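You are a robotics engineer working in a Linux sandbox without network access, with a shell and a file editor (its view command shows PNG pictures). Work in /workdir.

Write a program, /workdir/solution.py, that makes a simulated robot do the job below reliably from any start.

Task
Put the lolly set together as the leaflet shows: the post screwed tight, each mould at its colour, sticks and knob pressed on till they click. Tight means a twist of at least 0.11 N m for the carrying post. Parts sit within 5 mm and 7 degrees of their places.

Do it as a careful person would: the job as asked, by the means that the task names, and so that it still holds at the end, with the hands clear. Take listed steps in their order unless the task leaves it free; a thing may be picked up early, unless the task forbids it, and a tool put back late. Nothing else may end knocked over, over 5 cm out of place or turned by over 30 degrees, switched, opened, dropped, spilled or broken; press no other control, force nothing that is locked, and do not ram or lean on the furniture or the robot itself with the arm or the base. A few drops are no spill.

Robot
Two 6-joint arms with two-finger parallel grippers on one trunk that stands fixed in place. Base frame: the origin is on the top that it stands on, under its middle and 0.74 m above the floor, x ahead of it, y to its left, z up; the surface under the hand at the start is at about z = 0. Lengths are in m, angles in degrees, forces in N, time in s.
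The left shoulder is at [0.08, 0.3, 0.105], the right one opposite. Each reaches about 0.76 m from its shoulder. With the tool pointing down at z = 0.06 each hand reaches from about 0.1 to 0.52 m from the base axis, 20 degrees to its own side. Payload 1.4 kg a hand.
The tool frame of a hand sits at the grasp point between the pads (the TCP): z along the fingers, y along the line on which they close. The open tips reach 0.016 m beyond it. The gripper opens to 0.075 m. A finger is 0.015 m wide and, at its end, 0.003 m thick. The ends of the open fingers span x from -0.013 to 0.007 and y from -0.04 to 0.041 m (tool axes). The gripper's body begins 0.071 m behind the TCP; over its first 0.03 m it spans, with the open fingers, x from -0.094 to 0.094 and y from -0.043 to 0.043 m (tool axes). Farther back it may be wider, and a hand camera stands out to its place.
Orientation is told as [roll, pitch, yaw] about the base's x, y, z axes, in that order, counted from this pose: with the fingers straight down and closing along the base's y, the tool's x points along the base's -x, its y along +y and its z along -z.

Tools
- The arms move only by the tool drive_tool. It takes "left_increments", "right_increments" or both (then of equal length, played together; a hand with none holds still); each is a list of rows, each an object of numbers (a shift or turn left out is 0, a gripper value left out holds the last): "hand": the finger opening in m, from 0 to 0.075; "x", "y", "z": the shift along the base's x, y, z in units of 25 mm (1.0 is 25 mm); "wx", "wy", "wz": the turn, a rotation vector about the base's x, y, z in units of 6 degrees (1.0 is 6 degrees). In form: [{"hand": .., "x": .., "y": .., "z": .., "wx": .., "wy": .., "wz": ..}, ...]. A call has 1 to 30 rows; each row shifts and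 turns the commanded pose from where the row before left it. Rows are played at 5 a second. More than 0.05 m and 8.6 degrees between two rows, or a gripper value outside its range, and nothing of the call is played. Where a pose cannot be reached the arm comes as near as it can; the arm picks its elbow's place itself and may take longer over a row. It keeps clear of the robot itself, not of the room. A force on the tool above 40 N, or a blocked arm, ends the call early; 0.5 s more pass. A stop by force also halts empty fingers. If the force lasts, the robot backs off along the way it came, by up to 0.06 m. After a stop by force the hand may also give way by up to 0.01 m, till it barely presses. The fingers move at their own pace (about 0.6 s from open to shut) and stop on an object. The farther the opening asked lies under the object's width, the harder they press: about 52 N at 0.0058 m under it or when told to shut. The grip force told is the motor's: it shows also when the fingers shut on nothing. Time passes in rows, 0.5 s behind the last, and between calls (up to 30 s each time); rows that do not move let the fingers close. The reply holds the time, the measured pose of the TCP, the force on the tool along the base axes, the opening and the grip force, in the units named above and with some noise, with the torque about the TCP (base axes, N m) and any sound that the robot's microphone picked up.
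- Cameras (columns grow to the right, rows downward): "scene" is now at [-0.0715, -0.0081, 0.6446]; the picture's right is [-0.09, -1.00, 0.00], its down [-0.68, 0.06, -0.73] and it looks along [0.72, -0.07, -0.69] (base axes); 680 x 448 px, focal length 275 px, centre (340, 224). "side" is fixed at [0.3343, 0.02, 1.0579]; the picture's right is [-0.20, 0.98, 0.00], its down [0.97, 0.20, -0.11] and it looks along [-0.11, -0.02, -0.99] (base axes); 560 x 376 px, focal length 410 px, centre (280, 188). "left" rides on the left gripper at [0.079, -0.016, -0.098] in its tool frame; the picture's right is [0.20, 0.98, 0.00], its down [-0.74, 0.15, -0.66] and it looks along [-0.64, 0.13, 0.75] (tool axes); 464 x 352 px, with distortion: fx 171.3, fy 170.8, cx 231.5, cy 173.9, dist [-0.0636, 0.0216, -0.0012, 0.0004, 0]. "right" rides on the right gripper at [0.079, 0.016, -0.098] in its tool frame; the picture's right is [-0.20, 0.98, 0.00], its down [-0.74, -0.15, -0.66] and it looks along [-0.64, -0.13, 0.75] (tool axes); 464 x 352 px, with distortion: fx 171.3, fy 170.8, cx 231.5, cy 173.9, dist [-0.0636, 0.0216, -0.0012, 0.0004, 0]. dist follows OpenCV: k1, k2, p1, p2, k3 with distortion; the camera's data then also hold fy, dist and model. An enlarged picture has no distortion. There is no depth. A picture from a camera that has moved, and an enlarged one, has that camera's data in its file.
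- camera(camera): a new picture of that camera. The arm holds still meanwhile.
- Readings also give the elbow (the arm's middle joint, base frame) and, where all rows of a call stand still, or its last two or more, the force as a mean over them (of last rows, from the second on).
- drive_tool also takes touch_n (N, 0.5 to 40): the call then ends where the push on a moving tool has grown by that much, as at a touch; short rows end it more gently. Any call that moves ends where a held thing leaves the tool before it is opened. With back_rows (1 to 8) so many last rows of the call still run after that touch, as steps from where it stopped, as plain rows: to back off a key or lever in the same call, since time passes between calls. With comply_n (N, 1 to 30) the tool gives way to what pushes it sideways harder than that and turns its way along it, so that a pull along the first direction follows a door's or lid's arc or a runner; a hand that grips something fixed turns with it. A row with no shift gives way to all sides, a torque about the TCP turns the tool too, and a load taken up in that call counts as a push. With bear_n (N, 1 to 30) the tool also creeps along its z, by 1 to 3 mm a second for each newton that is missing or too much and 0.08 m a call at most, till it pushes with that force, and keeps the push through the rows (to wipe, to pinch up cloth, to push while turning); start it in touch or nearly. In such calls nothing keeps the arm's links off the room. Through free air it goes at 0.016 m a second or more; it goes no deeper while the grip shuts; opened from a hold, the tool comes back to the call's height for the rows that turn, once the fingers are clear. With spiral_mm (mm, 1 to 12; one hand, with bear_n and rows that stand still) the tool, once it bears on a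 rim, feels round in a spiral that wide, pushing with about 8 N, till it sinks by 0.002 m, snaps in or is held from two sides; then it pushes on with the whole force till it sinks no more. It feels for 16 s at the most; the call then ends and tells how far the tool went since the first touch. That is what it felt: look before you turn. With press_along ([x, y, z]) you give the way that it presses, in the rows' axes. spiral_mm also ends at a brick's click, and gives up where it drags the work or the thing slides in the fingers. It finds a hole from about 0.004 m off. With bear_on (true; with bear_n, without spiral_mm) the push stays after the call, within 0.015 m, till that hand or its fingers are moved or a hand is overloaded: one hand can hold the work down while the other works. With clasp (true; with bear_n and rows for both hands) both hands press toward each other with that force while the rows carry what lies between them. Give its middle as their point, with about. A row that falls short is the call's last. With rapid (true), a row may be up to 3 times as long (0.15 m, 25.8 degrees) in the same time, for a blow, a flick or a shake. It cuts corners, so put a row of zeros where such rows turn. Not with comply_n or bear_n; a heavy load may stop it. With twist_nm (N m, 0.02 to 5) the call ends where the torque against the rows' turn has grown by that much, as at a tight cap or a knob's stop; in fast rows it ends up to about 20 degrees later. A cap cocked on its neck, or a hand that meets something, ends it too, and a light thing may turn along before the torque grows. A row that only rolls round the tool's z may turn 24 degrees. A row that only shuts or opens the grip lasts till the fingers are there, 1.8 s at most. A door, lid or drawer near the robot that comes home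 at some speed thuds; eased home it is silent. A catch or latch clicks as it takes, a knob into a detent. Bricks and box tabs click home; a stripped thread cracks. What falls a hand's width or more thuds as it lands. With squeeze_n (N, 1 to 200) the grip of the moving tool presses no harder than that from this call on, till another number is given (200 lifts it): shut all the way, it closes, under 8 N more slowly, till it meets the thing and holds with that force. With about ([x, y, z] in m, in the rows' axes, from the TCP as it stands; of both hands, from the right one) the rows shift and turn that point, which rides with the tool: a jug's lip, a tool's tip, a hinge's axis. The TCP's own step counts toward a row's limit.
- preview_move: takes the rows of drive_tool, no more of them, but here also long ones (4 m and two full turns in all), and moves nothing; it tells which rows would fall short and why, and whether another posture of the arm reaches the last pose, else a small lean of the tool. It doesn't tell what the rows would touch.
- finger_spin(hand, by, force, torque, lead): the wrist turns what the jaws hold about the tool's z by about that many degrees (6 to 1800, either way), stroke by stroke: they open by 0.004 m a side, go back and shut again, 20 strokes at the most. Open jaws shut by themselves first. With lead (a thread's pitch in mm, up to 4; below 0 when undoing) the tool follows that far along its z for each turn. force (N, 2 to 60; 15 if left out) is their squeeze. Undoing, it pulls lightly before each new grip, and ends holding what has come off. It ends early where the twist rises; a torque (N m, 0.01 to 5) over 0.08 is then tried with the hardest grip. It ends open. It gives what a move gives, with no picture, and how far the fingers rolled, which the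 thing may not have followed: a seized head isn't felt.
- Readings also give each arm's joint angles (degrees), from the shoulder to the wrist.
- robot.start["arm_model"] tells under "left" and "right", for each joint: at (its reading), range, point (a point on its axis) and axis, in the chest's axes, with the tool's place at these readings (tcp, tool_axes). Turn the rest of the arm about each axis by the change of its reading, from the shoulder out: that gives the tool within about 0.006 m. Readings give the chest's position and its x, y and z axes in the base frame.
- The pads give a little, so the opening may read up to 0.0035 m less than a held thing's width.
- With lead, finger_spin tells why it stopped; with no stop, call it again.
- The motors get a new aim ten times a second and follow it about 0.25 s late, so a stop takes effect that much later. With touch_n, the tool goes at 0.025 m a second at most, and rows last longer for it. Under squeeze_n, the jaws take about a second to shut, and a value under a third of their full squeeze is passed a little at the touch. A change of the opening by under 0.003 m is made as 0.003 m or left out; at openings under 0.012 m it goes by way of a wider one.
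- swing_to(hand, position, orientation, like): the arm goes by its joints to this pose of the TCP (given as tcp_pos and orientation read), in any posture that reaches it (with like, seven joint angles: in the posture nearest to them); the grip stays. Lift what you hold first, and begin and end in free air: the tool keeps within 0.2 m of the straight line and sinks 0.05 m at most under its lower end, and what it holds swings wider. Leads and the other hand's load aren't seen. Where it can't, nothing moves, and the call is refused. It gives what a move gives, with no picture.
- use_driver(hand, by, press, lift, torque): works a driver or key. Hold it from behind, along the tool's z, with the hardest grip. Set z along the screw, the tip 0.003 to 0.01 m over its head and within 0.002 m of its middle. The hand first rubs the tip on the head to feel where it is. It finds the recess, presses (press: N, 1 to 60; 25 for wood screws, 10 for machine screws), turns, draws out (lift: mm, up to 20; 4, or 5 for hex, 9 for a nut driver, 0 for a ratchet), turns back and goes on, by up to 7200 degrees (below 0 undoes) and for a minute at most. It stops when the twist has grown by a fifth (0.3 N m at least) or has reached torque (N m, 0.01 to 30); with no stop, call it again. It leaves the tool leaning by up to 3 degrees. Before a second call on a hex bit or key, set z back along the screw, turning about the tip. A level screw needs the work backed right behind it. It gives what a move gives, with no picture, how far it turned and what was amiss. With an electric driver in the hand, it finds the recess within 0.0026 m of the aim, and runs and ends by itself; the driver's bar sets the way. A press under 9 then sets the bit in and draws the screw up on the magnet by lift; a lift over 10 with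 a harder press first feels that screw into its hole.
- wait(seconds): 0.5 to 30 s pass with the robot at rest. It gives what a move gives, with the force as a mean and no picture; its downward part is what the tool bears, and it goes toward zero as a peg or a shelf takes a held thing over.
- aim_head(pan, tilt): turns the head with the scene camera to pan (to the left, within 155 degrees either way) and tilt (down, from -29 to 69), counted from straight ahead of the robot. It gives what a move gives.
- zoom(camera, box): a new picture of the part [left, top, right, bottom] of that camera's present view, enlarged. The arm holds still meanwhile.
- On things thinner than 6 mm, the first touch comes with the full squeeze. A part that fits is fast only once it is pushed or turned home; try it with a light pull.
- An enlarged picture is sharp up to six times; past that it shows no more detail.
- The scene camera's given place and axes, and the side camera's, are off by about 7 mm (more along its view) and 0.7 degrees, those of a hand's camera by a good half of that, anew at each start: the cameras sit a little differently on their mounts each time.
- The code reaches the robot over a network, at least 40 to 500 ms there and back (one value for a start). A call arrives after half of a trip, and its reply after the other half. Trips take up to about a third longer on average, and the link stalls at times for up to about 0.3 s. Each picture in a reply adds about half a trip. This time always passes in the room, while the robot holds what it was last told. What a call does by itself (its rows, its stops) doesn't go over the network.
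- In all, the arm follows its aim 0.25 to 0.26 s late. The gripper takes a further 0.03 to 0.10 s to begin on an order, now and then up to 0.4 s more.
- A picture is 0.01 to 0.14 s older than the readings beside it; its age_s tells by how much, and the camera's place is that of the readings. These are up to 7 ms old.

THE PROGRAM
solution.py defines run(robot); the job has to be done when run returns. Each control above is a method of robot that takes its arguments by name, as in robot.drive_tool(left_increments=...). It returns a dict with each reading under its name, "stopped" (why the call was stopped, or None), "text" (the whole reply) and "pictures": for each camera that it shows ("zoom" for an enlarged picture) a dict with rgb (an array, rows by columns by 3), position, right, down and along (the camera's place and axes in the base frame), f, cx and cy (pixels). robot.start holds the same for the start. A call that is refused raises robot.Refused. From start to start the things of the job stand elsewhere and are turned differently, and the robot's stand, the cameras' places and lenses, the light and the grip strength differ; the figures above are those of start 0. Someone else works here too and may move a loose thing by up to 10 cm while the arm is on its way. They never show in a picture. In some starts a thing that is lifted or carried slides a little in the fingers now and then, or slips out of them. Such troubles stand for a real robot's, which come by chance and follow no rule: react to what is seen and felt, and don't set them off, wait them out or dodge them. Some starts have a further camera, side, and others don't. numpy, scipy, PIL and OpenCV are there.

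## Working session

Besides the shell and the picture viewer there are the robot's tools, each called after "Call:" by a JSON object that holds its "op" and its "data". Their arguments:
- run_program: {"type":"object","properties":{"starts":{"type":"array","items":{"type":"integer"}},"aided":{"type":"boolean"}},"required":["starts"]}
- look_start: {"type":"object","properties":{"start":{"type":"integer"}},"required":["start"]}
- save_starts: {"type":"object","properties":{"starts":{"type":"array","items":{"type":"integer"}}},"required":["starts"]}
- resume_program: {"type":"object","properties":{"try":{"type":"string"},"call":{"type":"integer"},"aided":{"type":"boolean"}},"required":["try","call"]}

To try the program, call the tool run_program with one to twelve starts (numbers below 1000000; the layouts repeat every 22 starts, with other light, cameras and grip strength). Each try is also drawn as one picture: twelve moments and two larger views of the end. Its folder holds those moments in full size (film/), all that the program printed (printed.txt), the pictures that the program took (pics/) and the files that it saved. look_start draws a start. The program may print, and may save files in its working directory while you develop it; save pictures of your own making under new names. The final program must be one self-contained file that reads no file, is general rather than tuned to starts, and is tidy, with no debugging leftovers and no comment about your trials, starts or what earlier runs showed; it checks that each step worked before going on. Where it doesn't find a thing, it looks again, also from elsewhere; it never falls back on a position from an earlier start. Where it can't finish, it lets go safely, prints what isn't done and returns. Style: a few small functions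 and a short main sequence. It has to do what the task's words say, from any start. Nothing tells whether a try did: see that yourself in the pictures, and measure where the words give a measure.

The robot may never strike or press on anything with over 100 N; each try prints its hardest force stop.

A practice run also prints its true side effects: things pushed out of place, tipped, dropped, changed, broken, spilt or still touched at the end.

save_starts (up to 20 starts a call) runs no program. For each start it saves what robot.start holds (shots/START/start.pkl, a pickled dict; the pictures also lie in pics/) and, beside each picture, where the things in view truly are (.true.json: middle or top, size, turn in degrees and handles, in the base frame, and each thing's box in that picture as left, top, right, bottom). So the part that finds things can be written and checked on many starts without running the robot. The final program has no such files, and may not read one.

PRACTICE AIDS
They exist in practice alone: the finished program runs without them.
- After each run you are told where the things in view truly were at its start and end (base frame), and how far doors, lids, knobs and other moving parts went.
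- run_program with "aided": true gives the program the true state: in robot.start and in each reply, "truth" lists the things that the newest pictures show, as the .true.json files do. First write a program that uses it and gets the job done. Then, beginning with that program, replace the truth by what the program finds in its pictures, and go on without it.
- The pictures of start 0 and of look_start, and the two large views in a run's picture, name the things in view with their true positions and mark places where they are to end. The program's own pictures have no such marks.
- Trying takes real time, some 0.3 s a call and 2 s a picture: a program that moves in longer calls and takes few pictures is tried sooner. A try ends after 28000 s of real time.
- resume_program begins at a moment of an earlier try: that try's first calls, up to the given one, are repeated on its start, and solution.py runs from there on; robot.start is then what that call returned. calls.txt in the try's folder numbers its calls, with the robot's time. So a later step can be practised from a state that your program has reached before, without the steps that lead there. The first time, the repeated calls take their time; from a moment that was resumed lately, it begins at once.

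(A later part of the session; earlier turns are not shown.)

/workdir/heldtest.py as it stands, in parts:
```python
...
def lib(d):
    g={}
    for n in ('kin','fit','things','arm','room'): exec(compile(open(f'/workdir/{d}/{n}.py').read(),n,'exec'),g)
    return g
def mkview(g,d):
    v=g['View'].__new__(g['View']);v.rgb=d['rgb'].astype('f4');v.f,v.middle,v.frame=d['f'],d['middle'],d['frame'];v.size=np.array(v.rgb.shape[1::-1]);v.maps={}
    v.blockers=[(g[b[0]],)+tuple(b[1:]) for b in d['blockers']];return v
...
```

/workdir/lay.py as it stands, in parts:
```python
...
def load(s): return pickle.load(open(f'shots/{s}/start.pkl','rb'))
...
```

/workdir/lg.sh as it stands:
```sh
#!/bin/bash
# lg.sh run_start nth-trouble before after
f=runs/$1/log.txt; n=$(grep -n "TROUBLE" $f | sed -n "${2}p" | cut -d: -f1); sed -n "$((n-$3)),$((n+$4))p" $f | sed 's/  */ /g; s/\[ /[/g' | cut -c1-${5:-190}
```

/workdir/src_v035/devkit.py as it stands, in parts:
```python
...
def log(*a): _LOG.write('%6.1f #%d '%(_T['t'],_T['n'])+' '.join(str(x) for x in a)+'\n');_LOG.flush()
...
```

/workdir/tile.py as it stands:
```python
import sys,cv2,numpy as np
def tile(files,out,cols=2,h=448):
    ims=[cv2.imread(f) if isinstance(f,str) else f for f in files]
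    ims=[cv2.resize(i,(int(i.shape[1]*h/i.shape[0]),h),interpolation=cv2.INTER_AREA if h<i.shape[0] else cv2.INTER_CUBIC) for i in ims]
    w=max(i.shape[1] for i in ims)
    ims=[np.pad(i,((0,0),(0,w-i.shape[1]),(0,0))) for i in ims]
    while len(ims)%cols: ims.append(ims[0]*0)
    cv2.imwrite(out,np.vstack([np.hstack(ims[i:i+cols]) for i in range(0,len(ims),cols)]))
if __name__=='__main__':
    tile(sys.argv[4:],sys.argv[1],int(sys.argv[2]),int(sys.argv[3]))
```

```bash
cd /workdir && ./lg.sh 035_start257 1 8 34 170; echo; ./lg.sh 035_start260 1 8 34 170
```

```text
1075.7 #521 fit hand1 knob pic 67 share 0.98 n 109/111 moved [-0.8 -0.4 0.5 | 0.0 0.1 0.2] vs truth 
1078.1 #522 slid l z221 [-1.0 0.2 -1.2 | 0.1 0.2 0.1] F[-1.7 0.9 -1.1] M[-0.03 0. -0.03] dq[0.07 0.12 -0.4 0.18 -0.04 0.21] w50.2 push 0
1081.4 #523 slid l z186 [-1.2 -0.2 -0.4 | 0.2 0.2 -0.0] F[0.6 -1.2 0.3] M[0.04 0. -0.01] dq[0.17 -0.08 0.06 -0.18 0.04 0.16] w50.2 push 0
1081.4 #524 fit hand1 knob pic 68 share 0.94 n 94/100 moved [0.0 0.1 0.1 | 0.0 0.1 -0.0] vs truth 
1085.8 #526 > CARRY_ALONG left:knob (-0.7 1.3 185.7 y45.3 t139.9) [(259.0 -29.3 0.0 y31.4 t0.0) (259.0 -19.3 0.0 y38.9 t0.0) (249.0 -9.3 0.0 y46.4 t0.0)]
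1089.3 #527 slid l z202 [-0.9 3.1 -5.1 | 1.1 0.4 -0.0] F[-0.6 0.7 -4.6] M[-0.02 -0.02 -0.02] dq[-0.04 -0.86 -1.12 -1.74 1.27 -0.27] w32.6 push -2
1092.4 #528 REPLY drive_tool stopped in row 13 (left hand): the held thing left the tool; the commanded pose is now the measured one {}
1096.6 #529 slid l z186 [3.2 -5.0 12.4 | -2.4 -1.5 -0.2] F[-0.4 0.6 2. ] M[0.05 0.03 0.02] dq[-0.1 0.72 0.83 1.26 -0.33 0.01] w0.0 push 0
1096.6 #529 TROUBLE in carry_along the left arm was held up: stopped in row 13 (left hand): the held thing left the tool; the commanded pose is now the measured one
1096.6 #529 > GET_BEARINGS 
1096.6 #529 > FREE_HAND left:knob
1104.5 #532 slid l z274 [-0.4 0.8 0.4 | -0.2 -0.1 0.2] F[-0.3 0.6 -0.1] M[0.02 0.02 -0.03] dq[0.01 0.38 -0.4 0.27 0.12 0.14] w49.6 push 0
1104.5 #532 > FREE_HAND right:None
1104.5 #532 route l 1 0.0s [12. -35. 100. 48. 0. 0.]
1109.2 #534 fit hand2 stand pic 69 share 0.09 n 37/428 moved [-1.4 1.7 -0.0 | 0.0 0.0 -0.8] vs truth 
1109.2 #536 fit locate 5.7s stand pic 70 share 1.00 n 433/434 moved [0.3 0.2 0.0 | -0.0 0.0 -0.2] vs truth 
1109.2 #539 fit locate 4.7s knob pic 71 share 1.00 n 90/90 moved [0.1 0.1 0.0 | 0.0 -0.0 -1.7] vs truth 
1109.2 #539 seated 5 fast 5 errors
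1109.2 #539 > FETCH yellow stick
1109.2 #539 > BEST_STATION [yellow stick orange stick red stick]
1109.2 #539 < best_station (269.3 27.0 0.0 y145.4 t0.0) 4.1s
1109.2 #539 > CARRY_STAND (269.3 27.0 0.0 y145.4 t0.0)
1109.2 #539 > LONGEST_STROKE [(249.3 7.0 0.0 y55.4 t0.0) (249.3 7.0 0.0 y62.9 t0.0) (249.3 7.0 0.0 y70.4 t0.0)]
1109.2 #539 < longest_stroke [left tilt40 w34 cost0.0 [(249.3 7.0 0.0 y55.4 t0.0) (249.3 7.0 0.0 y62.9 t0.0) (249.3 7.0 0.0 y70.4 t0.0)]] 0.1s
1109.2 #539 > TAKE knob left tilt40 w34 cost0.0
1109.2 #539 route l 3 0.1s [-46. 0. 86. 67. 34. 47.]
1130.3 #544 fit hand1 knob pic 72 share 0.95 n 103/108 moved [0.5 -0.7 0.4 | 0.1 0.1 2.0] vs truth 
1132.8 #545 slid l z221 [-0.6 -0.5 -0.6 | 0.1 0.2 0.1] F[1.4 0.2 0.6] M[0.01 0.06 -0.03] dq[0.14 -0.11 0.02 -0.01 0.06 0.24] w49.6 push 0
1136.2 #546 slid l z186 [0.2 -0.2 -0.5 | 0.2 0.1 0.1] F[0.6 0.5 -0.1] M[-0.01 0. 0.02] dq[0.07 -0.19 0.14 -0.1 0.18 0.17] w49.6 push 0
1136.2 #547 fit hand1 knob pic 73 share 0.95 n 94/99 moved [0.3 0.3 0.6 | 0.0 -0.0 -0.2] vs truth 
1140.5 #549 > CARRY_ALONG left:knob (0.7 -0.3 186.1 y24.5 t140.1) [(249.3 7.0 0.0 y55.4 t0.0) (249.3 7.0 0.0 y62.9 t0.0) (249.3 7.0 0.0 y70.4 t0.0)]
1144.3 #550 slid l z202 [-0.8 2.1 -5.2 | 1.0 0.5 0.0] F[-0.6 0.6 -4.8] M[0.04 -0.01 -0.04] dq[0. -0.9 -1.12 -1.53 1.19 -0.18] w32.0 push -2
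1154.1 #552 slid l z202 [-2.7 0.4 -4.0 | 0.5 0.7 -0.6] F[1.3 -0.3 -3.6] M[0.01 0.03 -0.03] dq[0.14 -0.65 -1.15 -1.41 -1.26 -0.29] w32.0 push -2
1157.2 #553 slid l z186 [-1.1 -0.8 -0.1 | -0.1 0.4 -0.2] F[0.7 0.1 1.8] M[0.04 0.06 0.01] dq[0.02 -0.12 0.22 -0.24 -0.43 -0.01] w32.0 push 0
1157.2 #553 < carry_along True 29.3s
1157.2 #553 > LET_GO left:knob
1163.2 #556 slid l z220 [-0.1 1.0 -1.0 | -0.0 -0.1 -0.1] F[0.1 1.3 -0.9] M[-0.03 -0.03 -0.01] dq[-0.05 0.36 -0.63 0.42 -0.01 -0.19] w49.0 push 0
1166.0 #558 fit hand1 knob pic 74 share 0.92 n 97/106 moved [-1.1 -0.7 -0.4 | -0.0 -0.4 1.1] vs truth 
1166.0 #559 fit hand1 stand pic 75 share 0.99 n 133/134 moved [-2.4 -0.8 0.2 | -0.0 -0.0 -0.9] vs truth 
1166.0 #559 > TAKE yellow stick right tilt20 w24 cost1.3
1168.2 #560 route l 2 0.0s [12. -35. 100. 48. 0. 0.]
1174.1 #562 route r 1 0.0s [29. -12. 106. 69. 11. 32.]
1180.3 #565 fit hand1 yellow stick pic 76 share 0.98 n 117/119 moved [-0.4 0.1 0.1 | -0.0 0.7 -1.5] vs truth 

1737.3 #799 fit hand1 knob pic 119 share 0.93 n 94/101 moved [-1.4 -0.9 -0.2 | 0.1 0.1 -1.4] vs truth 
1739.6 #800 slid r z220 [-0.2 0.5 0.8 | 0.1 -0.2 -0.1] F[-0.3 0.3 -0.9] M[0.02 0. -0.02] dq[-0.15 -0.05 0.19 -0.13 -0.23 -0.32] w50.3 push 0
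1743.0 #801 slid r z185 [0.5 1.0 0.4 | -0.3 -0.0 -0.2] F[-0.6 0.6 1.6] M[0. 0.01 0. ] dq[-0.04 -0.54 0.67 -0.49 -0.14 -0.21] w50.3 push 0
1743.0 #802 fit hand1 knob pic 120 share 0.97 n 95/98 moved [-0.5 0.0 0.8 | 0.1 -0.0 -0.2] vs truth 
1747.2 #804 > CARRY_ALONG right:knob (3.2 -0.1 186.1 y-24.2 t140.0) [(226.5 -19.7 0.0 y-156.9 t0.0) (216.5 -29.7 0.0 y-149.4 t0.0) (206.5 -29.7 0.0 y-141.9 t0.0)]
1750.8 #805 slid r z202 [-3.2 -0.4 -4.1 | -0.6 1.3 0.0] F[0. 0.7 -3.7] M[0. 0.04 0.01] dq[-0.01 -0.98 -0.59 -1.2 2.04 -0.24] w32.0 push -2
1755.7 #806 REPLY drive_tool stopped in row 23 (right hand): the held thing left the tool; the commanded pose is now the measured one {}
1759.5 #807 slid r z186 [-0.4 0.7 2.2 | 0.4 -0.2 0.1] F[0.2 -0.4 -0.2] M[0.02 0.01 0.01] dq[-0.14 0.15 0.19 0.05 -0.09 -0.03] w0.0 push 0
1759.5 #807 TROUBLE in carry_along the right arm was held up: stopped in row 23 (right hand): the held thing left the tool; the commanded pose is now the measured one
1759.5 #807 > GET_BEARINGS 
1759.5 #807 > FREE_HAND left:None
1759.5 #807 > FREE_HAND right:knob
1767.3 #810 slid r z263 [-0.3 -0.2 -0.8 | 0.1 0.0 0.2] F[0. -1. -0.9] M[0.04 -0.02 0. ] dq[0.02 0.28 -0.51 0.37 0.16 0.11] w49.4 push 0
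1767.3 #810 route r 1 0.0s [-12. -35. 100. 48. 0. 0.]
1772.5 #812 fit hand2 stand pic 121 share 0.08 n 24/294 moved [0.4 0.0 0.0 | -0.0 -0.0 -0.8] vs truth 
1772.5 #814 fit locate 7.7s stand pic 122 share 0.99 n 293/297 moved [0.1 0.0 -0.0 | -0.0 0.1 -0.1] vs truth 
1772.5 #815 fit still=True orange mould pic 123 share 0.48 n 10/20 moved [0.5 2.4 0.0 | 0.1 -0.0 0.1] vs truth 
1772.5 #815 fit still=True red mould pic 124 share 0.61 n 27/44 moved [0.4 0.1 0.0 | -0.0 0.0 -0.1] vs truth 
1772.5 #817 fit locate 4.5s knob pic 125 share 1.00 n 91/91 moved [-0.1 0.2 0.0 | 0.0 0.0 -3.0] vs truth 
1772.5 #817 seated 11 fast 11 errors
1772.5 #817 > FETCH purple stick
1772.5 #817 > BEST_STATION [purple stick blue stick green stick]
1772.5 #817 < best_station (217.3 39.4 0.0 y-26.7 t0.0) 5.8s
1772.5 #817 > CARRY_STAND (217.3 39.4 0.0 y-26.7 t0.0)
1772.5 #817 > LONGEST_STROKE [(177.3 -20.6 0.0 y-109.2 t0.0) (167.3 -10.6 0.0 y-101.7 t0.0) (167.3 -0.6 0.0 y-94.2 t0.0)]
1772.5 #817 < longest_stroke [left tilt35 w34 cost0.0 [(177.3 -20.6 0.0 y-109.2 t0.0) (167.3 -10.6 0.0 y-101.7 t0.0) (167.3 -0.6 0.0 y-94.2 t0.0)]] 0.1s
1772.5 #817 > TAKE knob left tilt35 w34 cost0.0
1786.5 #818 route l 3 0.1s [-61. -0. 85. 67. 30. 43.]
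1800.8 #824 fit hand1 knob pic 126 share 1.00 n 107/107 moved [0.1 -1.3 0.5 | 0.1 -0.0 -1.4] vs truth 
1803.1 #825 slid l z221 [-0.6 0.4 0.3 | -0.1 0.0 -0.0] F[0. -0.4 -0.2] M[0.04 0.01 0. ] dq[0.04 0.17 -0.13 0.02 -0.03 0.04] w50.4 push 0
1806.5 #826 slid l z186 [-0.2 -0.1 0.3 | -0.0 0.1 0.0] F[0.1 -0.3 0.2] M[0.05 -0.01 0.01] dq[-0. -0.03 0.08 -0.05 -0.07 0.05] w50.4 push 0
1806.5 #827 fit hand1 knob pic 127 share 0.99 n 103/104 moved [0.3 0.2 0.3 | 0.0 -0.0 0.3] vs truth 
1810.7 #829 > CARRY_ALONG left:knob (-0.3 0.8 186.5 y178.6 t145.0) [(177.3 -20.6 0.0 y-109.2 t0.0) (167.3 -10.6 0.0 y-101.7 t0.0) (167.3 -0.6 0.0 y-94.2 t0.0)]
1814.5 #830 slid l z202 [-0.0 3.6 -8.2 | 1.7 0.6 0.5] F[-0.3 1. -6.2] M[-0.08 -0.03 0.03] dq[-0.07 -1.07 -1.5 -1.48 1.27 0.28] w31.9 push -2
1823.6 #832 slid l z202 [-3.9 2.9 -5.5 | 1.3 1.0 -0.2] F[-0.5 2.1 -7. ] M[-0.06 0.02 -0.01] dq[0.25 -0.79 -1.11 -2.28 -0.67 0.15] w31.9 push -2
1826.8 #833 slid l z186 [-2.5 1.1 -0.2 | 0.6 0.3 -0.1] F[-0.3 0.6 -0.7] M[0. -0.02 -0.01] dq[0.39 -0.15 0.3 -0.89 0.13 0.23] w31.9 push 0
1826.8 #833 < carry_along True 32.1s
1826.8 #833 > LET_GO left:knob
1832.7 #836 slid l z220 [-0.9 -0.8 0.3 | 0.1 -0.1 -0.1] F[-0.1 0.6 0.8] M[-0.01 -0.01 -0.04] dq[0.33 -0.19 0.25 -0.21 0.23 0.15] w48.8 push 0
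1835.5 #838 fit hand1 knob pic 128 share 0.98 n 106/108 moved [0.9 1.0 -0.3 | -0.5 0.1 -0.4] vs truth 
1835.5 #839 fit hand1 stand pic 129 share 0.96 n 82/85 moved [-1.2 2.0 -0.0 | 0.0 -0.0 -0.3] vs truth 
1835.5 #839 > TAKE purple stick right tilt20 w24 cost1.2
1837.5 #840 route l 2 0.0s [12. -35. 100. 48. 0. 0.]
```

```bash
cd /workdir && ./lg.sh 035_start251 1 0 60 150 | tail -38; echo; ./lg.sh 035_start261 1 0 70 150 | tail -56; python tile.py /tmp/a.png 4 260 runs/035_start251/d077* runs/035_start251/d078* runs/035_start251/d079* runs/035_start251/d080* runs/035_start261/d022* runs/035_start261/d024* runs/035_start261/d026* runs/035_start261/d027*
```

```text
1233.8 #593 > LOOK_AROUND post <<run_path>.Fit object at 0x7f437e459470
1233.8 #593 route l 1 0.0s [-53. -30. 107. 73. -10. -3.]
1246.3 #597 fit locate 1.4s post pic 96 share 0.98 n 121/124 moved [-0.3 0.3 -0.0 | -0.0 0.0 0.3] vs truth 
1246.3 #597 < look_around (240.2 3.5 34.0 y148.8 t0.0) 8.7s
1246.3 #597 > LOOK_AROUND orange mould None
1246.3 #597 route l 1 0.0s [12. -35. 100. 48. 0. 0.]
1251.8 #598 route r 1 0.0s [56. -19. 101. 71. -2. -12.]
1258.8 #604 fit locate? 3.5s orange mould pic 97 share 0.64 n 49/77 moved [-0.7 -0.8 0.0 | -0.0 -0.0 8.2] vs truth 
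1258.8 #604 route r 1 0.0s [40. -42. 119. 54. -35. 30.]
1266.2 #610 fit locate? 2.2s orange mould pic 98 share 0.57 n 64/112 moved [5.3 3.1 5.4 | 1.6 -1.4 -8.1] vs truth 
1266.2 #610 route r 1 0.0s [22. -39. 113. 69. -37. -107.]
1278.3 #615 fit locate 1.3s orange mould pic 99 share 0.82 n 54/66 moved [-1.9 3.4 0.0 | 0.0 -0.0 0.9] vs truth 
1278.3 #615 < look_around (216.6 -22.1 6.0 y154.0 t0.0) 34.3s
1278.3 #615 seated 7 fast 7 errors
1278.3 #615 > FETCH red stick
1278.3 #615 > BEST_STATION [red stick]
1278.3 #615 > TAKE red stick right tilt15 w24 cost1.5
1278.3 #615 route r 1 0.0s [-9. -19. 111. 69. -4. -3.]
1289.8 #619 fit hand1 red stick pic 100 share 1.00 n 116/116 moved [-1.4 -0.5 0.7 | -0.2 0.7 -0.9] vs truth 
1292.2 #620 slid r z162 [-0.6 -0.2 -0.2 | 0.1 -0.0 -0.1] F[0. -0.3 -0.2] M[0.04 -0.01 -0.01] dq[0.16 0.12 -0.11 -0.02 0.12 0.05] w39.3 push 0
1297.2 #621 slid r z90 [-0.5 -0.3 0.8 | 0.0 0.0 -0.3] F[-0.9 0.2 -0.3] M[-0.01 -0.01 0.04] dq[0.12 0.11 0.11 -0.22 -0.05 -0.18] w39.3 push 0
1297.2 #622 fit hand1 red stick pic 101 share 0.99 n 109/110 moved [-0.3 0.2 0.5 | 0.1 0.0 0.1] vs truth 
1301.6 #624 > LIFT_OUT right:red stick
1306.6 #625 slid r z162 [-0.8 0.4 -1.7 | 0.1 0.1 -0.1] F[-1.2 -0.1 -2.2] M[-0.02 -0.03 -0.03] dq[-0.01 0.18 -0.51 0.24 0.05 -0.09] w22.1 push 0
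1309.4 #627 fit hand1 red stick pic 102 share 1.00 n 144/144 moved [0.8 -0.9 0.8 | -0.3 -0.5 -0.1] vs truth 
1309.4 #627 > DELIVER right:red stick
1309.4 #628 fit hand2 stand pic 103 share 0.98 n 376/384 moved [7.4 -4.4 0.0 | 0.0 0.0 0.0] vs truth 
1309.4 #628 > INSERT right:red stick
1309.4 #628 route r 2 0.0s [48. 5. 82. 73. -6. -8.]
1317.3 #632 fit hand1 red stick pic 104 share 0.96 n 139/145 moved [-0.4 0.4 -0.5 | -0.1 0.4 0.1] vs truth 
1317.3 #633 fit hand1 red mould pic 105 share 0.86 n 118/138 moved [1.3 0.2 -0.1 | -0.2 -0.8 -0.5] vs truth 
1317.3 #633 > LOWER right:red stick (281.4 -68.3 93.9 y148.6 t0.8) 0.0560 0.0450
1319.9 #634 slid r z191 [0.7 0.5 -0.3 | -0.2 0.0 0.1] F[0.2 -0.8 -1. ] M[0.03 -0.01 0.01] dq[-0.02 -0.35 0.31 -0.15 -0.08 0.08] w22.1 push 0
1322.3 #635 slid r z182 [0.2 0.2 -0.1 | 0.0 0.0 0.0] F[-0.6 -0.5 -1.4] M[0.01 -0.02 0. ] dq[0.01 -0.06 0.05 0.02 0.02 0.01] w22.1 push 0
1327.9 #637 > SINK right:red stick (279.4 -70.5 119.1 y-121.1 t164.9) 0
1330.7 #638 slid r z175 [0.3 1.1 1.5 | 0.0 -0.2 -0.1] F[-0.4 0.4 0.6] M[0.07 0.01 0.03] dq[-0.14 -0.17 0.53 -0.22 -0.16 -0.24] w22.1 push 0
1333.3 #639 slid r z170 [0.4 0.9 0.6 | -0.0 -0.1 -0.0] F[-0.2 0.4 0.2] M[0.02 0.01 0.03] dq[-0.11 -0.21 0.37 -0.13 -0.12 -0.1 ] w22.1 push 0
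1336.1 #640 slid r z163 [0.8 0.8 1.2 | 0.0 -0.1 -0.1] F[0.1 -0.3 0.9] M[0.01 -0.01 0.02] dq[-0.03 -0.16 0.45 -0.16 -0.12 -0.13] w22.1 push 0

 297.6 #168 route r 1 0.0s [-4. -34. 107. 74. 13. -41.]
 308.7 #175 LOCATE failed post 32 
 308.7 #175 route r 1 0.0s [58. 1. 88. 76. 2. -6.]
 316.6 #179 fit locate 0.9s post pic 31 share 0.72 n 125/174 moved [11.3 6.4 -1.4 | -6.9 11.7 10.6] vs truth 
 316.6 #179 < look_around (383.5 -46.6 34.5 y-178.0 t13.5) 46.3s
 316.6 #179 seated 0 fast 0 errors
 316.6 #179 > FETCH post
 316.6 #179 > TAKE post left tilt35 w24 cost1.1
 318.8 #180 route r 1 0.0s [-12. -35. 100. 48. 0. 0.]
 323.1 #181 route l 1 0.0s [-39. 28. 57. 67. 4. -23.]
 330.9 #184 fit hand5 post pic 32 share 0.66 n 112/170 moved [-1.7 2.5 -0.2 | -1.6 0.9 4.8] vs truth 
 334.4 #185 slid l z189 [-0.8 -0.8 -3.3 | 0.3 0.7 -0.2] F[0.6 0.7 1.2] M[-0.03 0. -0.01] dq[0.04 -0.54 0.24 -0.38 -0.31 -0.05] w40.0 push 0
 338.4 #186 slid l z139 [-0.5 0.0 -2.3 | 0.3 0.5 -0.1] F[0.7 -0.9 0.2] M[-0.02 0.01 0.05] dq[0.02 -0.42 0.28 -0.42 -0.08 -0.04] w40.0 push 0
 338.4 #187 fit hand1 post pic 33 share 0.68 n 119/176 moved [0.9 -0.0 0.2 | -0.2 -0.0 0.7] vs truth 
 348.1 #191 > LIFT_OUT left:post
 352.0 #192 slid l z190 [-1.5 -0.4 3.9 | -0.1 -0.5 -0.2] F[-1.4 1.3 -2.2] M[-0.02 -0.01 -0.02] dq[0.24 0.44 0.14 -0.14 0.22 -0.12] w24.0 push 0
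 354.8 #194 fit hand21 post pic 34 share 0.82 n 113/137 moved [1.1 0.0 1.2 | 0.1 1.4 -0.3] vs truth 
 354.8 #194 > DELIVER left:post
 354.8 #195 fit hand1 stand pic 35 share 1.00 n 430/430 moved [-0.2 0.0 0.0 | -0.0 -0.0 -0.0] vs truth 
 354.8 #195 > INSERT left:post
 354.8 #195 route l 1 0.0s [-47. 20. 70. 56. -8. -16.]
 359.9 #198 fit hand1 post pic 36 share 0.87 n 118/135 moved [1.1 -0.5 -0.2 | 0.3 0.5 0.0] vs truth 
 359.9 #199 fit hand1 stand pic 37 share 1.00 n 282/282 moved [0.9 0.3 0.3 | -0.0 -0.0 0.2] vs truth 
 359.9 #199 > LOWER left:post (381.3 -47.2 34.3 y174.6 t0.0) 0.0120 0.0090
 362.2 #200 slid l z191 [0.4 0.4 -0.9 | -0.0 0.0 0.2] F[-1.8 1.6 -2.6] M[0. -0.01 0.01] dq[-0.06 0.06 -0.29 0.22 0.04 0.09] w23.8 push 0
 365.6 #201 slid l z160 [0.7 0.3 -2.5 | 0.0 0.1 0.1] F[-1.6 1. -1.9] M[-0.01 -0.04 0.02] dq[-0.1 -0.1 -0.39 0.39 -0.07 -0.01] w23.8 push 0
 376.6 #205 > SINK left:post (376.8 -44.6 140.9 y152.2 t142.9) 0
 379.4 #206 slid l z154 [-0.2 -0.3 0.7 | -0.0 0.0 -0.0] F[0.6 -1.2 0.6] M[0.05 0.03 -0.01] dq[0.04 -0.03 0.19 -0.17 -0.02 0.01] w23.8 push 0
 382.1 #207 slid l z148 [1.6 -1.0 1.9 | -0.2 -0.3 -0.1] F[1.7 -1. 0.2] M[0. 0.05 0.03] dq[-0.05 -0.09 0.39 0.11 -0.01 -0.23] w23.8 push 0
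 384.7 #208 slid l z143 [1.4 -1.7 3.1 | -0.3 -0.4 -0.1] F[3.2 -3. 1.2] M[0.01 0.02 0.02] dq[0.02 -0.07 0.58 0. 0.01 -0.12] w23.8 push 0
 386.9 #209 slid l z141 [2.0 -1.1 2.0 | -0.2 -0.3 0.2] F[-0.2 0.2 0. ] M[-0.02 -0.05 0.02] dq[-0.04 -0.19 0.55 0.01 0.16 0.02] w23.8 push 0
 389.0 #210 slid l z141 [1.7 -1.5 2.1 | -0.2 -0.3 -0.1] F[1.1 -0.7 1.5] M[-0.01 -0.08 0.02] dq[-0.02 -0.19 0.57 0.03 0. -0.2 ] w23.8 push 0
 389.0 #210 > SINK left:post (376.8 -44.6 140.9 y152.2 t142.9) 2.5000
 391.2 #211 slid l z141 [1.5 -1.4 1.4 | -0.1 -0.3 -0.1] F[0.5 -0.1 1.4] M[-0.08 -0.1 -0.02] dq[0.02 0.56 1.2 1.48 0.25 -0.12] w23.8 push 2
 391.2 #211 < lower (376.8 -44.6 140.9 y152.2 t142.9) 42.8s
 391.2 #211 > LET_GO left:post
 397.6 #214 slid l z191 [0.4 -0.4 1.6 | -0.3 -0.4 0.0] F[-1.7 1.1 -2.1] M[-0.03 0. 0.02] dq[0.03 0.28 -0.22 0.43 0.12 0. ] w40.8 push 0
 400.4 #216 fit hand1 post pic 38 share 0.91 n 157/173 moved [-1.0 1.2 -1.0 | 0.2 0.3 0.6] vs truth 
 400.4 #216 > FASTEN post
 400.4 #216 > TAKE post right tilt25 w24 cost0.7
 400.4 #216 route l 2 0.1s [12. -35. 100. 48. 0. 0.]
 410.2 #218 route r 3 0.1s [41. 22. 62. 73. 10. 22.]
 419.9 #223 fit hand1 post pic 39 share 0.95 n 162/170 moved [-0.4 0.7 1.6 | -0.3 0.9 2.2] vs truth 
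 422.4 #224 slid r z194 [-1.1 -1.3 2.8 | 0.2 -0.0 0.0] F[1.1 1.8 1.8] M[-0.01 0.02 -0.02] dq[0.09 0.37 0.1 -0.32 0.13 0.06] w41.0 push 0
 426.3 #225 slid r z145 [-0.5 -1.1 2.6 | 0.1 0.1 0.0] F[0.7 1. 0.1] M[0.02 0.02 0.02] dq[0.17 0.14 0.4 -0.58 0.23 0.11] w41.0 push 0
 426.3 #226 fit hand1 post pic 40 share 0.97 n 170/176 moved [0.2 0.0 0.6 | -0.0 0.1 -0.3] vs truth 
 433.3 #229 > SCREW_TIGHT right:post
 433.3 #229 > STROKE_RANGE right:post <function screw_tight.<locals>.turned at
 433.3 #229 < stroke_range [60 -30] 0.0s
 435.5 #230 slid r z146 [-0.6 0.4 -1.2 | -0.1 0.3 -0.0] F[0. 1.5 8.9] M[-0.11 -0.06 0. ] dq[-0.05 2.41 2.08 2.54 -0.52 -0.07] w24.0 push 9
 437.2 #231 slid r z146 [-0.9 0.6 -1.4 | 0.2 0.3 1.0] F[-2.4 0.4 7.5] M[-0.27 -0.19 0.05] dq[0.03 2.75 1.44 2.52 -0.55 0.97] w24.0 push 9
 438.4 #232 slid r z146 [-1.1 0.9 -1.5 | 0.4 0.1 1.4] F[-1.5 0.8 8.4] M[-0.51 0.18 0.05] dq[-0.01 3.27 0.55 3.06 -0.65 1.39] w23.8 push 9
 443.9 #235 slid r z146 [-1.8 0.2 -0.3 | -0.1 -0.3 -0.4] F[-3.8 -2.2 -2.3] M[0. -0.01 -0.04] dq[-0.31 0.65 -1.01 0.73 -0.5 -0.61] w40.8 push 0
 450.1 #238 slid r z146 [-1.1 -0.9 -3.0 | -0.7 0.6 0.4] F[-3.2 -1.3 5.6] M[0.13 -0.37 0. ] dq[-0.06 1.99 2.28 1.18 0.93 0.41] w24.0 push 9
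 451.9 #239 slid r z146 [-2.7 -0.6 -3.3 | -0.7 1.0 1.0] F[-1.2 1.5 10. ] M[-0.02 -0.39 0.05] dq[-0.07 1.99 2.38 1.58 0.93 0.86] w24.0 push 9
 453.6 #240 slid r z146 [-4.0 -0.1 -3.3 | -0.5 1.3 1.1] F[-0.3 0.9 9.8] M[-0.07 -0.11 0.05] dq[-0.1 2.17 2.17 1.9 0.63 0.75] w24.0 push 9
```

View /tmp/a.png

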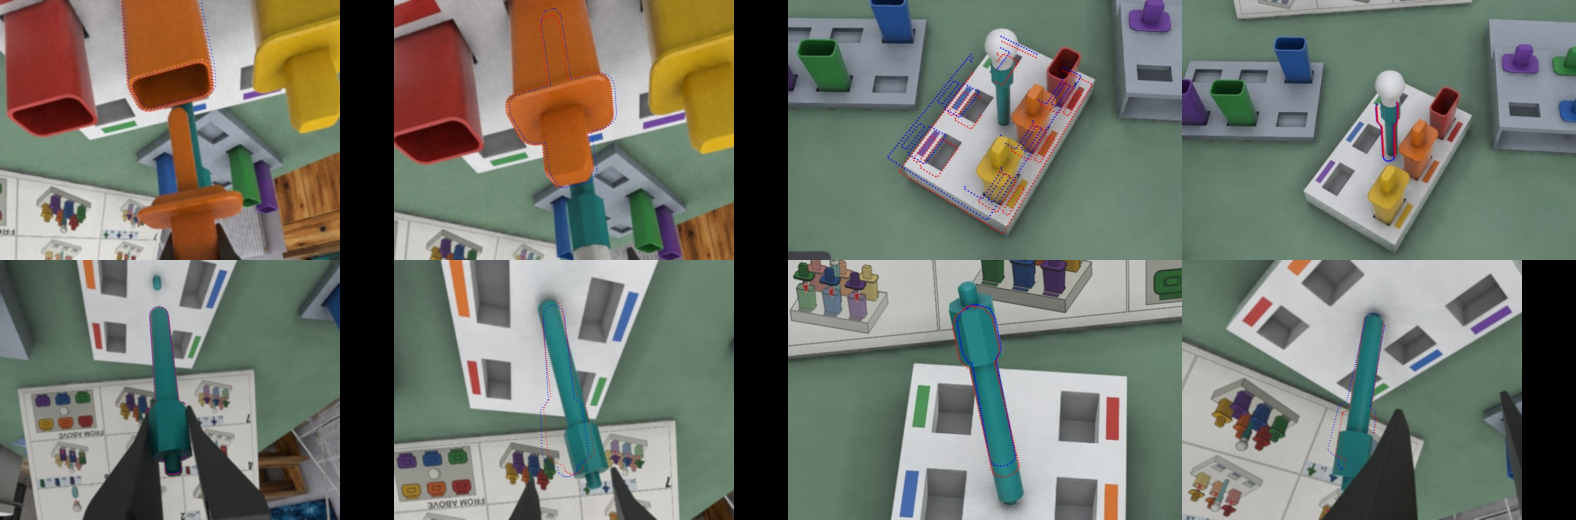

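```bash
cd /workdir && python - <<'E'
import glob,re,numpy as np
for part in ('post','knob'):
  out=[]
  for d in sorted(glob.glob('runs/02[789]_start*')+glob.glob('runs/03[45]_start*')):
    L=open(d+'/log.txt').read().split('\n')
    for i,l in enumerate(L):
        if re.search(r'> LOWER \w+:%s '%part,l):
            j=next((k for k in range(i,min(len(L),i+150)) if '< lower' in L[k] or 'TROUBLE' in L[k]),None)
            if j is None or 'TROUBLE' in L[j]: out.append((99,d[5:],'trouble'));continue
            z0=float(re.search(r'< lower \(\S+ \S+ (\S+)',L[j]).group(1))
            s=[x for x in L[i:j] if 'slid' in x][-1];m=re.search(r'z(\d+) \[(\S+) (\S+) (\S+)',s)
            h=float(m.group(1))+float(m.group(4))-z0;hops=sum('> SINK' in x for x in L[i:j])//2
            nxt=next((x for x in L[j:j+8] if 'fit hand' in x),'');mv=re.search(r'share (\S+).*moved (\[.*?\])',nxt)
            out.append((round(h,1),d[5:],hops,m.group(2),m.group(3),mv and mv.groups()))
  print(part,[o[0] for o in sorted(out,key=lambda o:o[0])])
  for o in sorted(out,key=lambda o:o[0])[-9:]: print('  ',o)
E
cat heldtest.py | head -30; ls runs/035_start251/v07*
```

```text
post [0.7, 1.6, 1.6, 2.7, 2.9, 3.1, 3.2, 3.3, 3.6, 3.9, 4.4]
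   (1.6, '027_start57', 1, '0.1', '-0.3', ('0.92', '[0.3 -0.7 0.8 | -0.2 0.6 1.4]'))
   (2.7, '027_start41', 1, '1.3', '-0.1', ('0.95', '[-0.3 1.1 -0.1 | -1.0 0.7 -1.0]'))
   (2.9, '027_start37', 1, '-0.5', '0.7', ('0.93', '[1.0 -0.3 0.0 | -0.4 0.7 -1.0]'))
   (3.1, '027_start42', 1, '0.4', '0.3', ('0.92', '[0.8 0.4 -0.5 | -0.5 0.9 -0.0]'))
   (3.2, '027_start55', 2, '-0.7', '-0.1', ('0.97', '[0.5 -0.1 0.0 | -0.6 0.3 0.7]'))
   (3.3, '027_start43', 1, '-0.3', '-0.1', ('0.95', '[-0.1 -0.1 -0.2 | -0.2 0.7 0.2]'))
   (3.6, '027_start47', 3, '-0.3', '0.2', ('0.98', '[-0.3 -0.6 -0.1 | -0.2 0.1 -0.3]'))
   (3.9, '027_start58', 3, '0.6', '0.1', ('0.91', '[-0.6 -0.3 -0.3 | -0.3 0.1 -0.6]'))
   (4.4, '027_start49', 1, '0.7', '-0.6', ('0.96', '[0.7 0.3 -0.2 | -0.6 0.5 -0.4]'))
knob [0.7, 0.7, 0.8, 0.9, 0.9, 1.0, 1.0, 1.1, 1.1, 1.4, 2.2]
   (0.8, '027_start58', 1, '0.9', '-0.4', ('0.98', '[-0.8 1.5 -0.9 | -0.6 -0.2 -1.4]'))
   (0.9, '027_start39', 1, '0.7', '-0.3', ('0.98', '[-1.4 0.3 0.3 | 0.0 -0.5 1.6]'))
   (0.9, '027_start57', 1, '-0.1', '-0.5', ('0.94', '[2.3 0.3 -0.0 | -0.2 -0.4 -1.3]'))
   (1.0, '027_start42', 1, '0.3', '-0.6', ('0.92', '[-0.6 -0.3 -0.5 | 0.3 -0.3 0.2]'))
   (1.0, '027_start43', 1, '0.6', '0.6', ('1.00', '[-0.9 -0.4 0.1 | -0.1 0.3 -0.7]'))
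   (1.1, '027_start47', 1, '1.0', '-0.3', ('0.92', '[-0.0 1.3 -0.1 | -0.8 -0.0 -0.7]'))
   (1.1, '027_start55', 1, '-0.7', '0.1', ('0.97', '[-0.6 -0.1 0.2 | 0.0 -0.4 0.1]'))
   (1.4, '027_start41', 1, '0.6', '-0.3', ('0.98', '[-0.2 1.2 -0.5 | -0.3 -0.1 -1.0]'))
   (2.2, '027_start37', 3, '0.2', '0.2', ('0.97', '[1.3 -0.1 -0.2 | -0.5 0.6 -0.8]'))
import sys,pickle,glob,numpy as np,cv2,collections,json
def lib(d):
    g={}
    for n in ('kin','fit','things','arm','room'): exec(compile(open(f'/workdir/{d}/{n}.py').read(),n,'exec'),g)
    return g
def mkview(g,d):
    v=g['View'].__new__(g['View']);v.rgb=d['rgb'].astype('f4');v.f,v.middle,v.frame=d['f'],d['middle'],d['frame'];v.size=np.array(v.rgb.shape[1::-1]);v.maps={}
    v.blockers=[(g[b[0]],)+tuple(b[1:]) for b in d['blockers']];return v
def held(g,d,guess):
    v=mkview(g,d);tool=d['pivot'];h=g['inv'](tool)@guess;name=d['tag'];out=[]
    for drop,search in ((0,.004),(0,.012),(.014,.008)):
        for lean in (0,-10,10,-22,22,-40,40):
            out.append(g['fit']([v],g['SHAPES'][name],g['COLOURS'][name],tool@g['turn']('y',lean)@h@g['shift'](z=-drop),d['slack'],tool,search))
    return out
if __name__=='__main__':
    G=[lib('src_v030'),lib('src')]
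    a=pickle.load(open('runs/029_start224/v104.pkl','rb'))
    for k in (110,111,115):
        d=pickle.load(open(f'runs/029_start224/v{k}.pkl','rb'));guess=d['frame']@np.linalg.inv(a['frame'])@a['at']
        for g in G:
            F=held(g,d,guess);b=g['first_good'](iter(F));print(k,F.index(b),' '.join('%.2f'%f.share for f in F[:7]),'n',['%d/%d'%(f.count,f.shown) for f in (F[0],b)])
    seen=set()
    for f in sorted(glob.glob('runs/02[5-9]*/v*.pkl')):
        d=pickle.load(open(f,'rb'))
        if tuple(d['slack'])!=(3,0.5,3,0.7,4,0.7) or (f.split('/')[1],d['tag']) in seen: continue
        seen.add((f.split('/')[1],d['tag']));row=[]
        for g in G:
            F=held(g,d,d['guess']);b=g['first_good'](iter(F));row.append('%2d %.2f/%.2f n%3d'%(F.index(b),F[0].share,b.share,b.shown))
        print(f[5:],d['tag'],'|'.join(row),flush=True)
runs/035_start251/v078.pkl
runs/035_start251/v079.pkl
```

```bash
cd /workdir && python - <<'E'
import glob,re,numpy as np
for part in ('post','knob','\w+ mould'):
  out=[]
  for d in sorted(glob.glob('runs/02[789]_start*')+glob.glob('runs/03[45]_start*')):
    L=open(d+'/log.txt').read().split('\n')
    for i,l in enumerate(L):
        if re.search(r'> LOWER +\w+:%s '%part,l):
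            j=next((k for k in range(i,min(len(L),i+150)) if '< lower' in L[k] or 'TROUBLE' in L[k]),None)
            if j is None or 'TROUBLE' in L[j]: continue
            z0=float(re.search(r'< lower \(\S+ \S+ (\S+)',L[j]).group(1))
            s=[x for x in L[i:j] if 'slid' in x][-1];m=re.search(r'z(\d+) \[(\S+) (\S+) (\S+)',s)
            h=float(m.group(1))+float(m.group(4))-z0;hops=sum('> SINK' in x for x in L[i:j])//2
            nxt=next((x for x in L[j:j+8] if 'fit hand' in x),'');mv=re.search(r'share (\S+).*moved (\[.*?\])',nxt)
            out.append((round(h,1),d[5:],hops,m.group(2),m.group(3),mv and mv.groups()))
  print(part,len(out),np.percentile([o[0] for o in out],[5,25,50,75,90,95]),'hops',np.bincount([o[2] for o in out]))
  for o in sorted(out,key=lambda o:o[0])[-9:]: print('  ',o)
E
python - <<'E'
from heldtest import *
g=lib('src');d=pickle.load(open('runs/035_start251/v079.pkl','rb'));v=mkview(g,d)
def show(f,tag): print(tag,'%.2f %d/%d'%(f.share,f.count,f.shown),(f.at[:3,3]-d['guess'][:3,3]).round(4)*1000,round(g['yaw_of'](f.at)-g['yaw_of'](d['guess']),1))
for search in (0,.015,.03):
    f=g['fit']([v],g['STAND'],'white',d['guess'],d['slack'],None,search);show(f,search)
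    f=g['fit']([v],g['STAND'],'white',f.at,d['slack'],None,0.008);show(f,'  again')
E
```

```text
post 48 [1.37  2.575 3.1   3.525 4.03  4.365] hops [ 0 36  3  9]
   (3.6, '035_start256', 3, '0.9', '-0.0', ('0.92', '[0.6 -0.4 -0.3 | 0.4 -0.3 -0.4]'))
   (3.7, '034_start250', 1, '0.6', '0.5', ('0.94', '[0.5 1.0 -0.2 | -0.7 0.3 0.6]'))
   (3.9, '027_start58', 3, '0.6', '0.1', ('0.91', '[-0.6 -0.3 -0.3 | -0.3 0.1 -0.6]'))
   (4.0, '035_start267', 1, '-0.3', '-0.5', ('0.97', '[0.4 1.3 0.1 | 0.1 -0.1 -0.1]'))
   (4.1, '029_start223', 3, '-0.6', '0.8', ('0.96', '[-0.2 -1.2 0.2 | -0.1 -0.6 0.8]'))
   (4.3, '035_start257', 1, '0.2', '0.3', ('0.94', '[0.8 1.0 -0.2 | -0.5 0.6 -0.3]'))
   (4.4, '027_start49', 1, '0.7', '-0.6', ('0.96', '[0.7 0.3 -0.2 | -0.6 0.5 -0.4]'))
   (4.8, '035_start277', 3, '0.8', '0.6', ('0.90', '[1.3 -0.1 -0.4 | -0.5 0.4 -0.9]'))
   (8.2, '035_start261', 1, '1.2', '1.3', ('0.22', '[-2.3 0.8 -0.6 | -2.1 0.8 0.5]'))
knob 47 [0.43 0.9  1.1  1.5  1.7  1.77] hops [ 0 43  1  2  1]
   (1.7, '034_start244', 1, '-1.1', '-1.4', ('0.97', '[0.1 0.2 -0.4 | -0.4 -0.1 -1.4]'))
   (1.7, '034_start246', 1, '0.5', '-0.3', ('0.95', '[0.4 0.2 -0.9 | -0.6 -0.0 1.7]'))
   (1.7, '034_start248', 1, '0.7', '-0.4', ('0.96', '[-0.3 1.0 -0.6 | 0.0 -0.2 -0.5]'))
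   (1.7, '034_start250', 1, '0.3', '0.4', ('0.95', '[1.4 -1.2 -0.7 | -0.8 0.0 -1.4]'))
   (1.7, '035_start257', 1, '-0.5', '0.1', ('0.95', '[0.5 0.1 -0.6 | -0.2 0.4 -0.8]'))
   (1.7, '035_start262', 1, '-0.8', '0.8', ('0.98', '[0.6 0.8 -0.4 | -1.0 0.5 -0.7]'))
   (1.8, '029_start222', 1, '-2.3', '-0.9', ('0.86', '[1.5 -0.5 -0.6 | -0.0 -0.2 0.5]'))
   (1.8, '029_start228', 2, '-1.0', '-1.3', ('0.96', '[-0.5 0.0 -0.4 | -0.2 -0.3 -0.1]'))
   (2.2, '027_start37', 3, '0.2', '0.2', ('0.97', '[1.3 -0.1 -0.2 | -0.5 0.6 -0.8]'))
\w+ mould 276 [-1.2   -0.7   -0.3    0.2    1.     2.625] hops [  0 263   2   5   1   0   3   0   1   1]
   (3.7, '029_start232', 1, '0.6', '1.0', ('0.75', '[-0.5 0.2 -0.3 | -0.6 -0.6 0.3]'))
   (3.9, '029_start232', 1, '0.5', '1.5', ('0.69', '[-0.6 0.4 -1.3 | -1.1 -0.1 0.9]'))
   (4.7, '034_start247', 9, '-0.6', '2.3', ('0.90', '[-0.8 0.7 -4.4 | -1.0 1.8 -1.6]'))
   (5.3, '029_start229', 1, '1.3', '1.5', ('0.61', '[-2.4 1.5 -5.0 | -1.1 3.0 0.1]'))
   (5.3, '034_start255', 1, '0.2', '-1.4', ('0.94', '[0.7 -0.7 -6.2 | -0.1 0.1 -0.8]'))
   (5.5, '029_start221', 1, '-0.7', '-1.6', ('0.87', '[1.1 0.5 -7.0 | 0.3 0.6 -0.5]'))
   (6.7, '029_start232', 1, '2.0', '-0.4', ('0.77', '[1.0 0.8 -3.7 | -1.0 0.1 0.4]'))
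   (6.8, '029_start232', 8, '-2.4', '0.4', None)
   (7.6, '029_start232', 1, '1.1', '2.2', ('0.61', '[0.6 0.3 -2.2 | -1.1 -1.2 0.8]'))
0 0.05 19/391 [-0.1  0.5  0. ] 1.2
  again 0.37 148/395 [-1.  -7.6 -0. ] 1.3
0.015 0.60 255/422 [-14.9 -14.2  -0. ] 1.3
  again 0.87 367/421 [ -7.5 -18.6   0. ] 1.3
0.03 0.87 367/421 [ -7.5 -18.6   0. ] 1.3
  again 0.87 367/421 [ -7.6 -18.6   0. ] 1.3<stdin>:2: SyntaxWarning: invalid escape sequence '\w'
```

```bash
cd /workdir && python - <<'E'
import glob,re,numpy as np
# shares of the scene camera's fits of the stand (follow_stand) and how far it had moved
out=[]
for d in sorted(glob.glob('runs/03[45]_start*')):
    L=open(d+'/log.txt').read().split('\n')
    for i,l in enumerate(L):
        if 'fit hand' in l and ' stand pic' in l and ('> DELIVER' in L[i-1] or 'route' in L[i-1] and 'GET_BEARINGS' in ''.join(L[i-8:i])):
            m=re.search(r'share (\S+) n (\d+)/(\d+) moved \[(\S+) (\S+) .* (\S+)\]',l);v=list(map(float,m.groups()))
            out.append((v[0],v[2],round(np.hypot(v[3],v[4]),1),v[5],d[-3:]))
print(len(out));print(sorted(out)[:14]);print(sorted(out,key=lambda o:-o[2])[:14])
E
```

```text
376
[(0.08, 294.0, np.float64(0.4), -0.8, '260'), (0.09, 428.0, np.float64(2.2), -0.8, '257'), (0.6, 422.0, np.float64(20.6), 1.3, '251'), (0.84, 96.0, np.float64(0.0), 0.1, '255'), (0.93, 424.0, np.float64(7.0), -0.1, '254'), (0.94, 47.0, np.float64(0.5), -0.0, '255'), (0.94, 277.0, np.float64(0.2), 0.0, '258'), (0.94, 292.0, np.float64(7.1), -0.9, '267'), (0.94, 293.0, np.float64(6.1), -0.5, '257'), (0.94, 407.0, np.float64(8.6), -0.1, '260'), (0.95, 182.0, np.float64(0.1), -0.0, '253'), (0.95, 297.0, np.float64(6.4), 0.9, '256'), (0.95, 298.0, np.float64(0.1), 0.0, '254'), (0.95, 410.0, np.float64(9.0), 0.1, '252')]
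[(0.6, 422.0, np.float64(20.6), 1.3, '251'), (0.95, 410.0, np.float64(9.0), 0.1, '252'), (0.98, 384.0, np.float64(8.6), 0.0, '251'), (0.94, 407.0, np.float64(8.6), -0.1, '260'), (0.95, 425.0, np.float64(7.6), 0.4, '263'), (0.94, 292.0, np.float64(7.1), -0.9, '267'), (0.93, 424.0, np.float64(7.0), -0.1, '254'), (0.95, 297.0, np.float64(6.4), 0.9, '256'), (0.94, 293.0, np.float64(6.1), -0.5, '257'), (0.98, 401.0, np.float64(5.1), -0.0, '249'), (0.97, 410.0, np.float64(5.0), 0.0, '248'), (0.97, 327.0, np.float64(4.8), -1.3, '261'), (0.97, 278.0, np.float64(4.1), 1.3, '248'), (0.97, 298.0, np.float64(4.0), 0.7, '242')]
```

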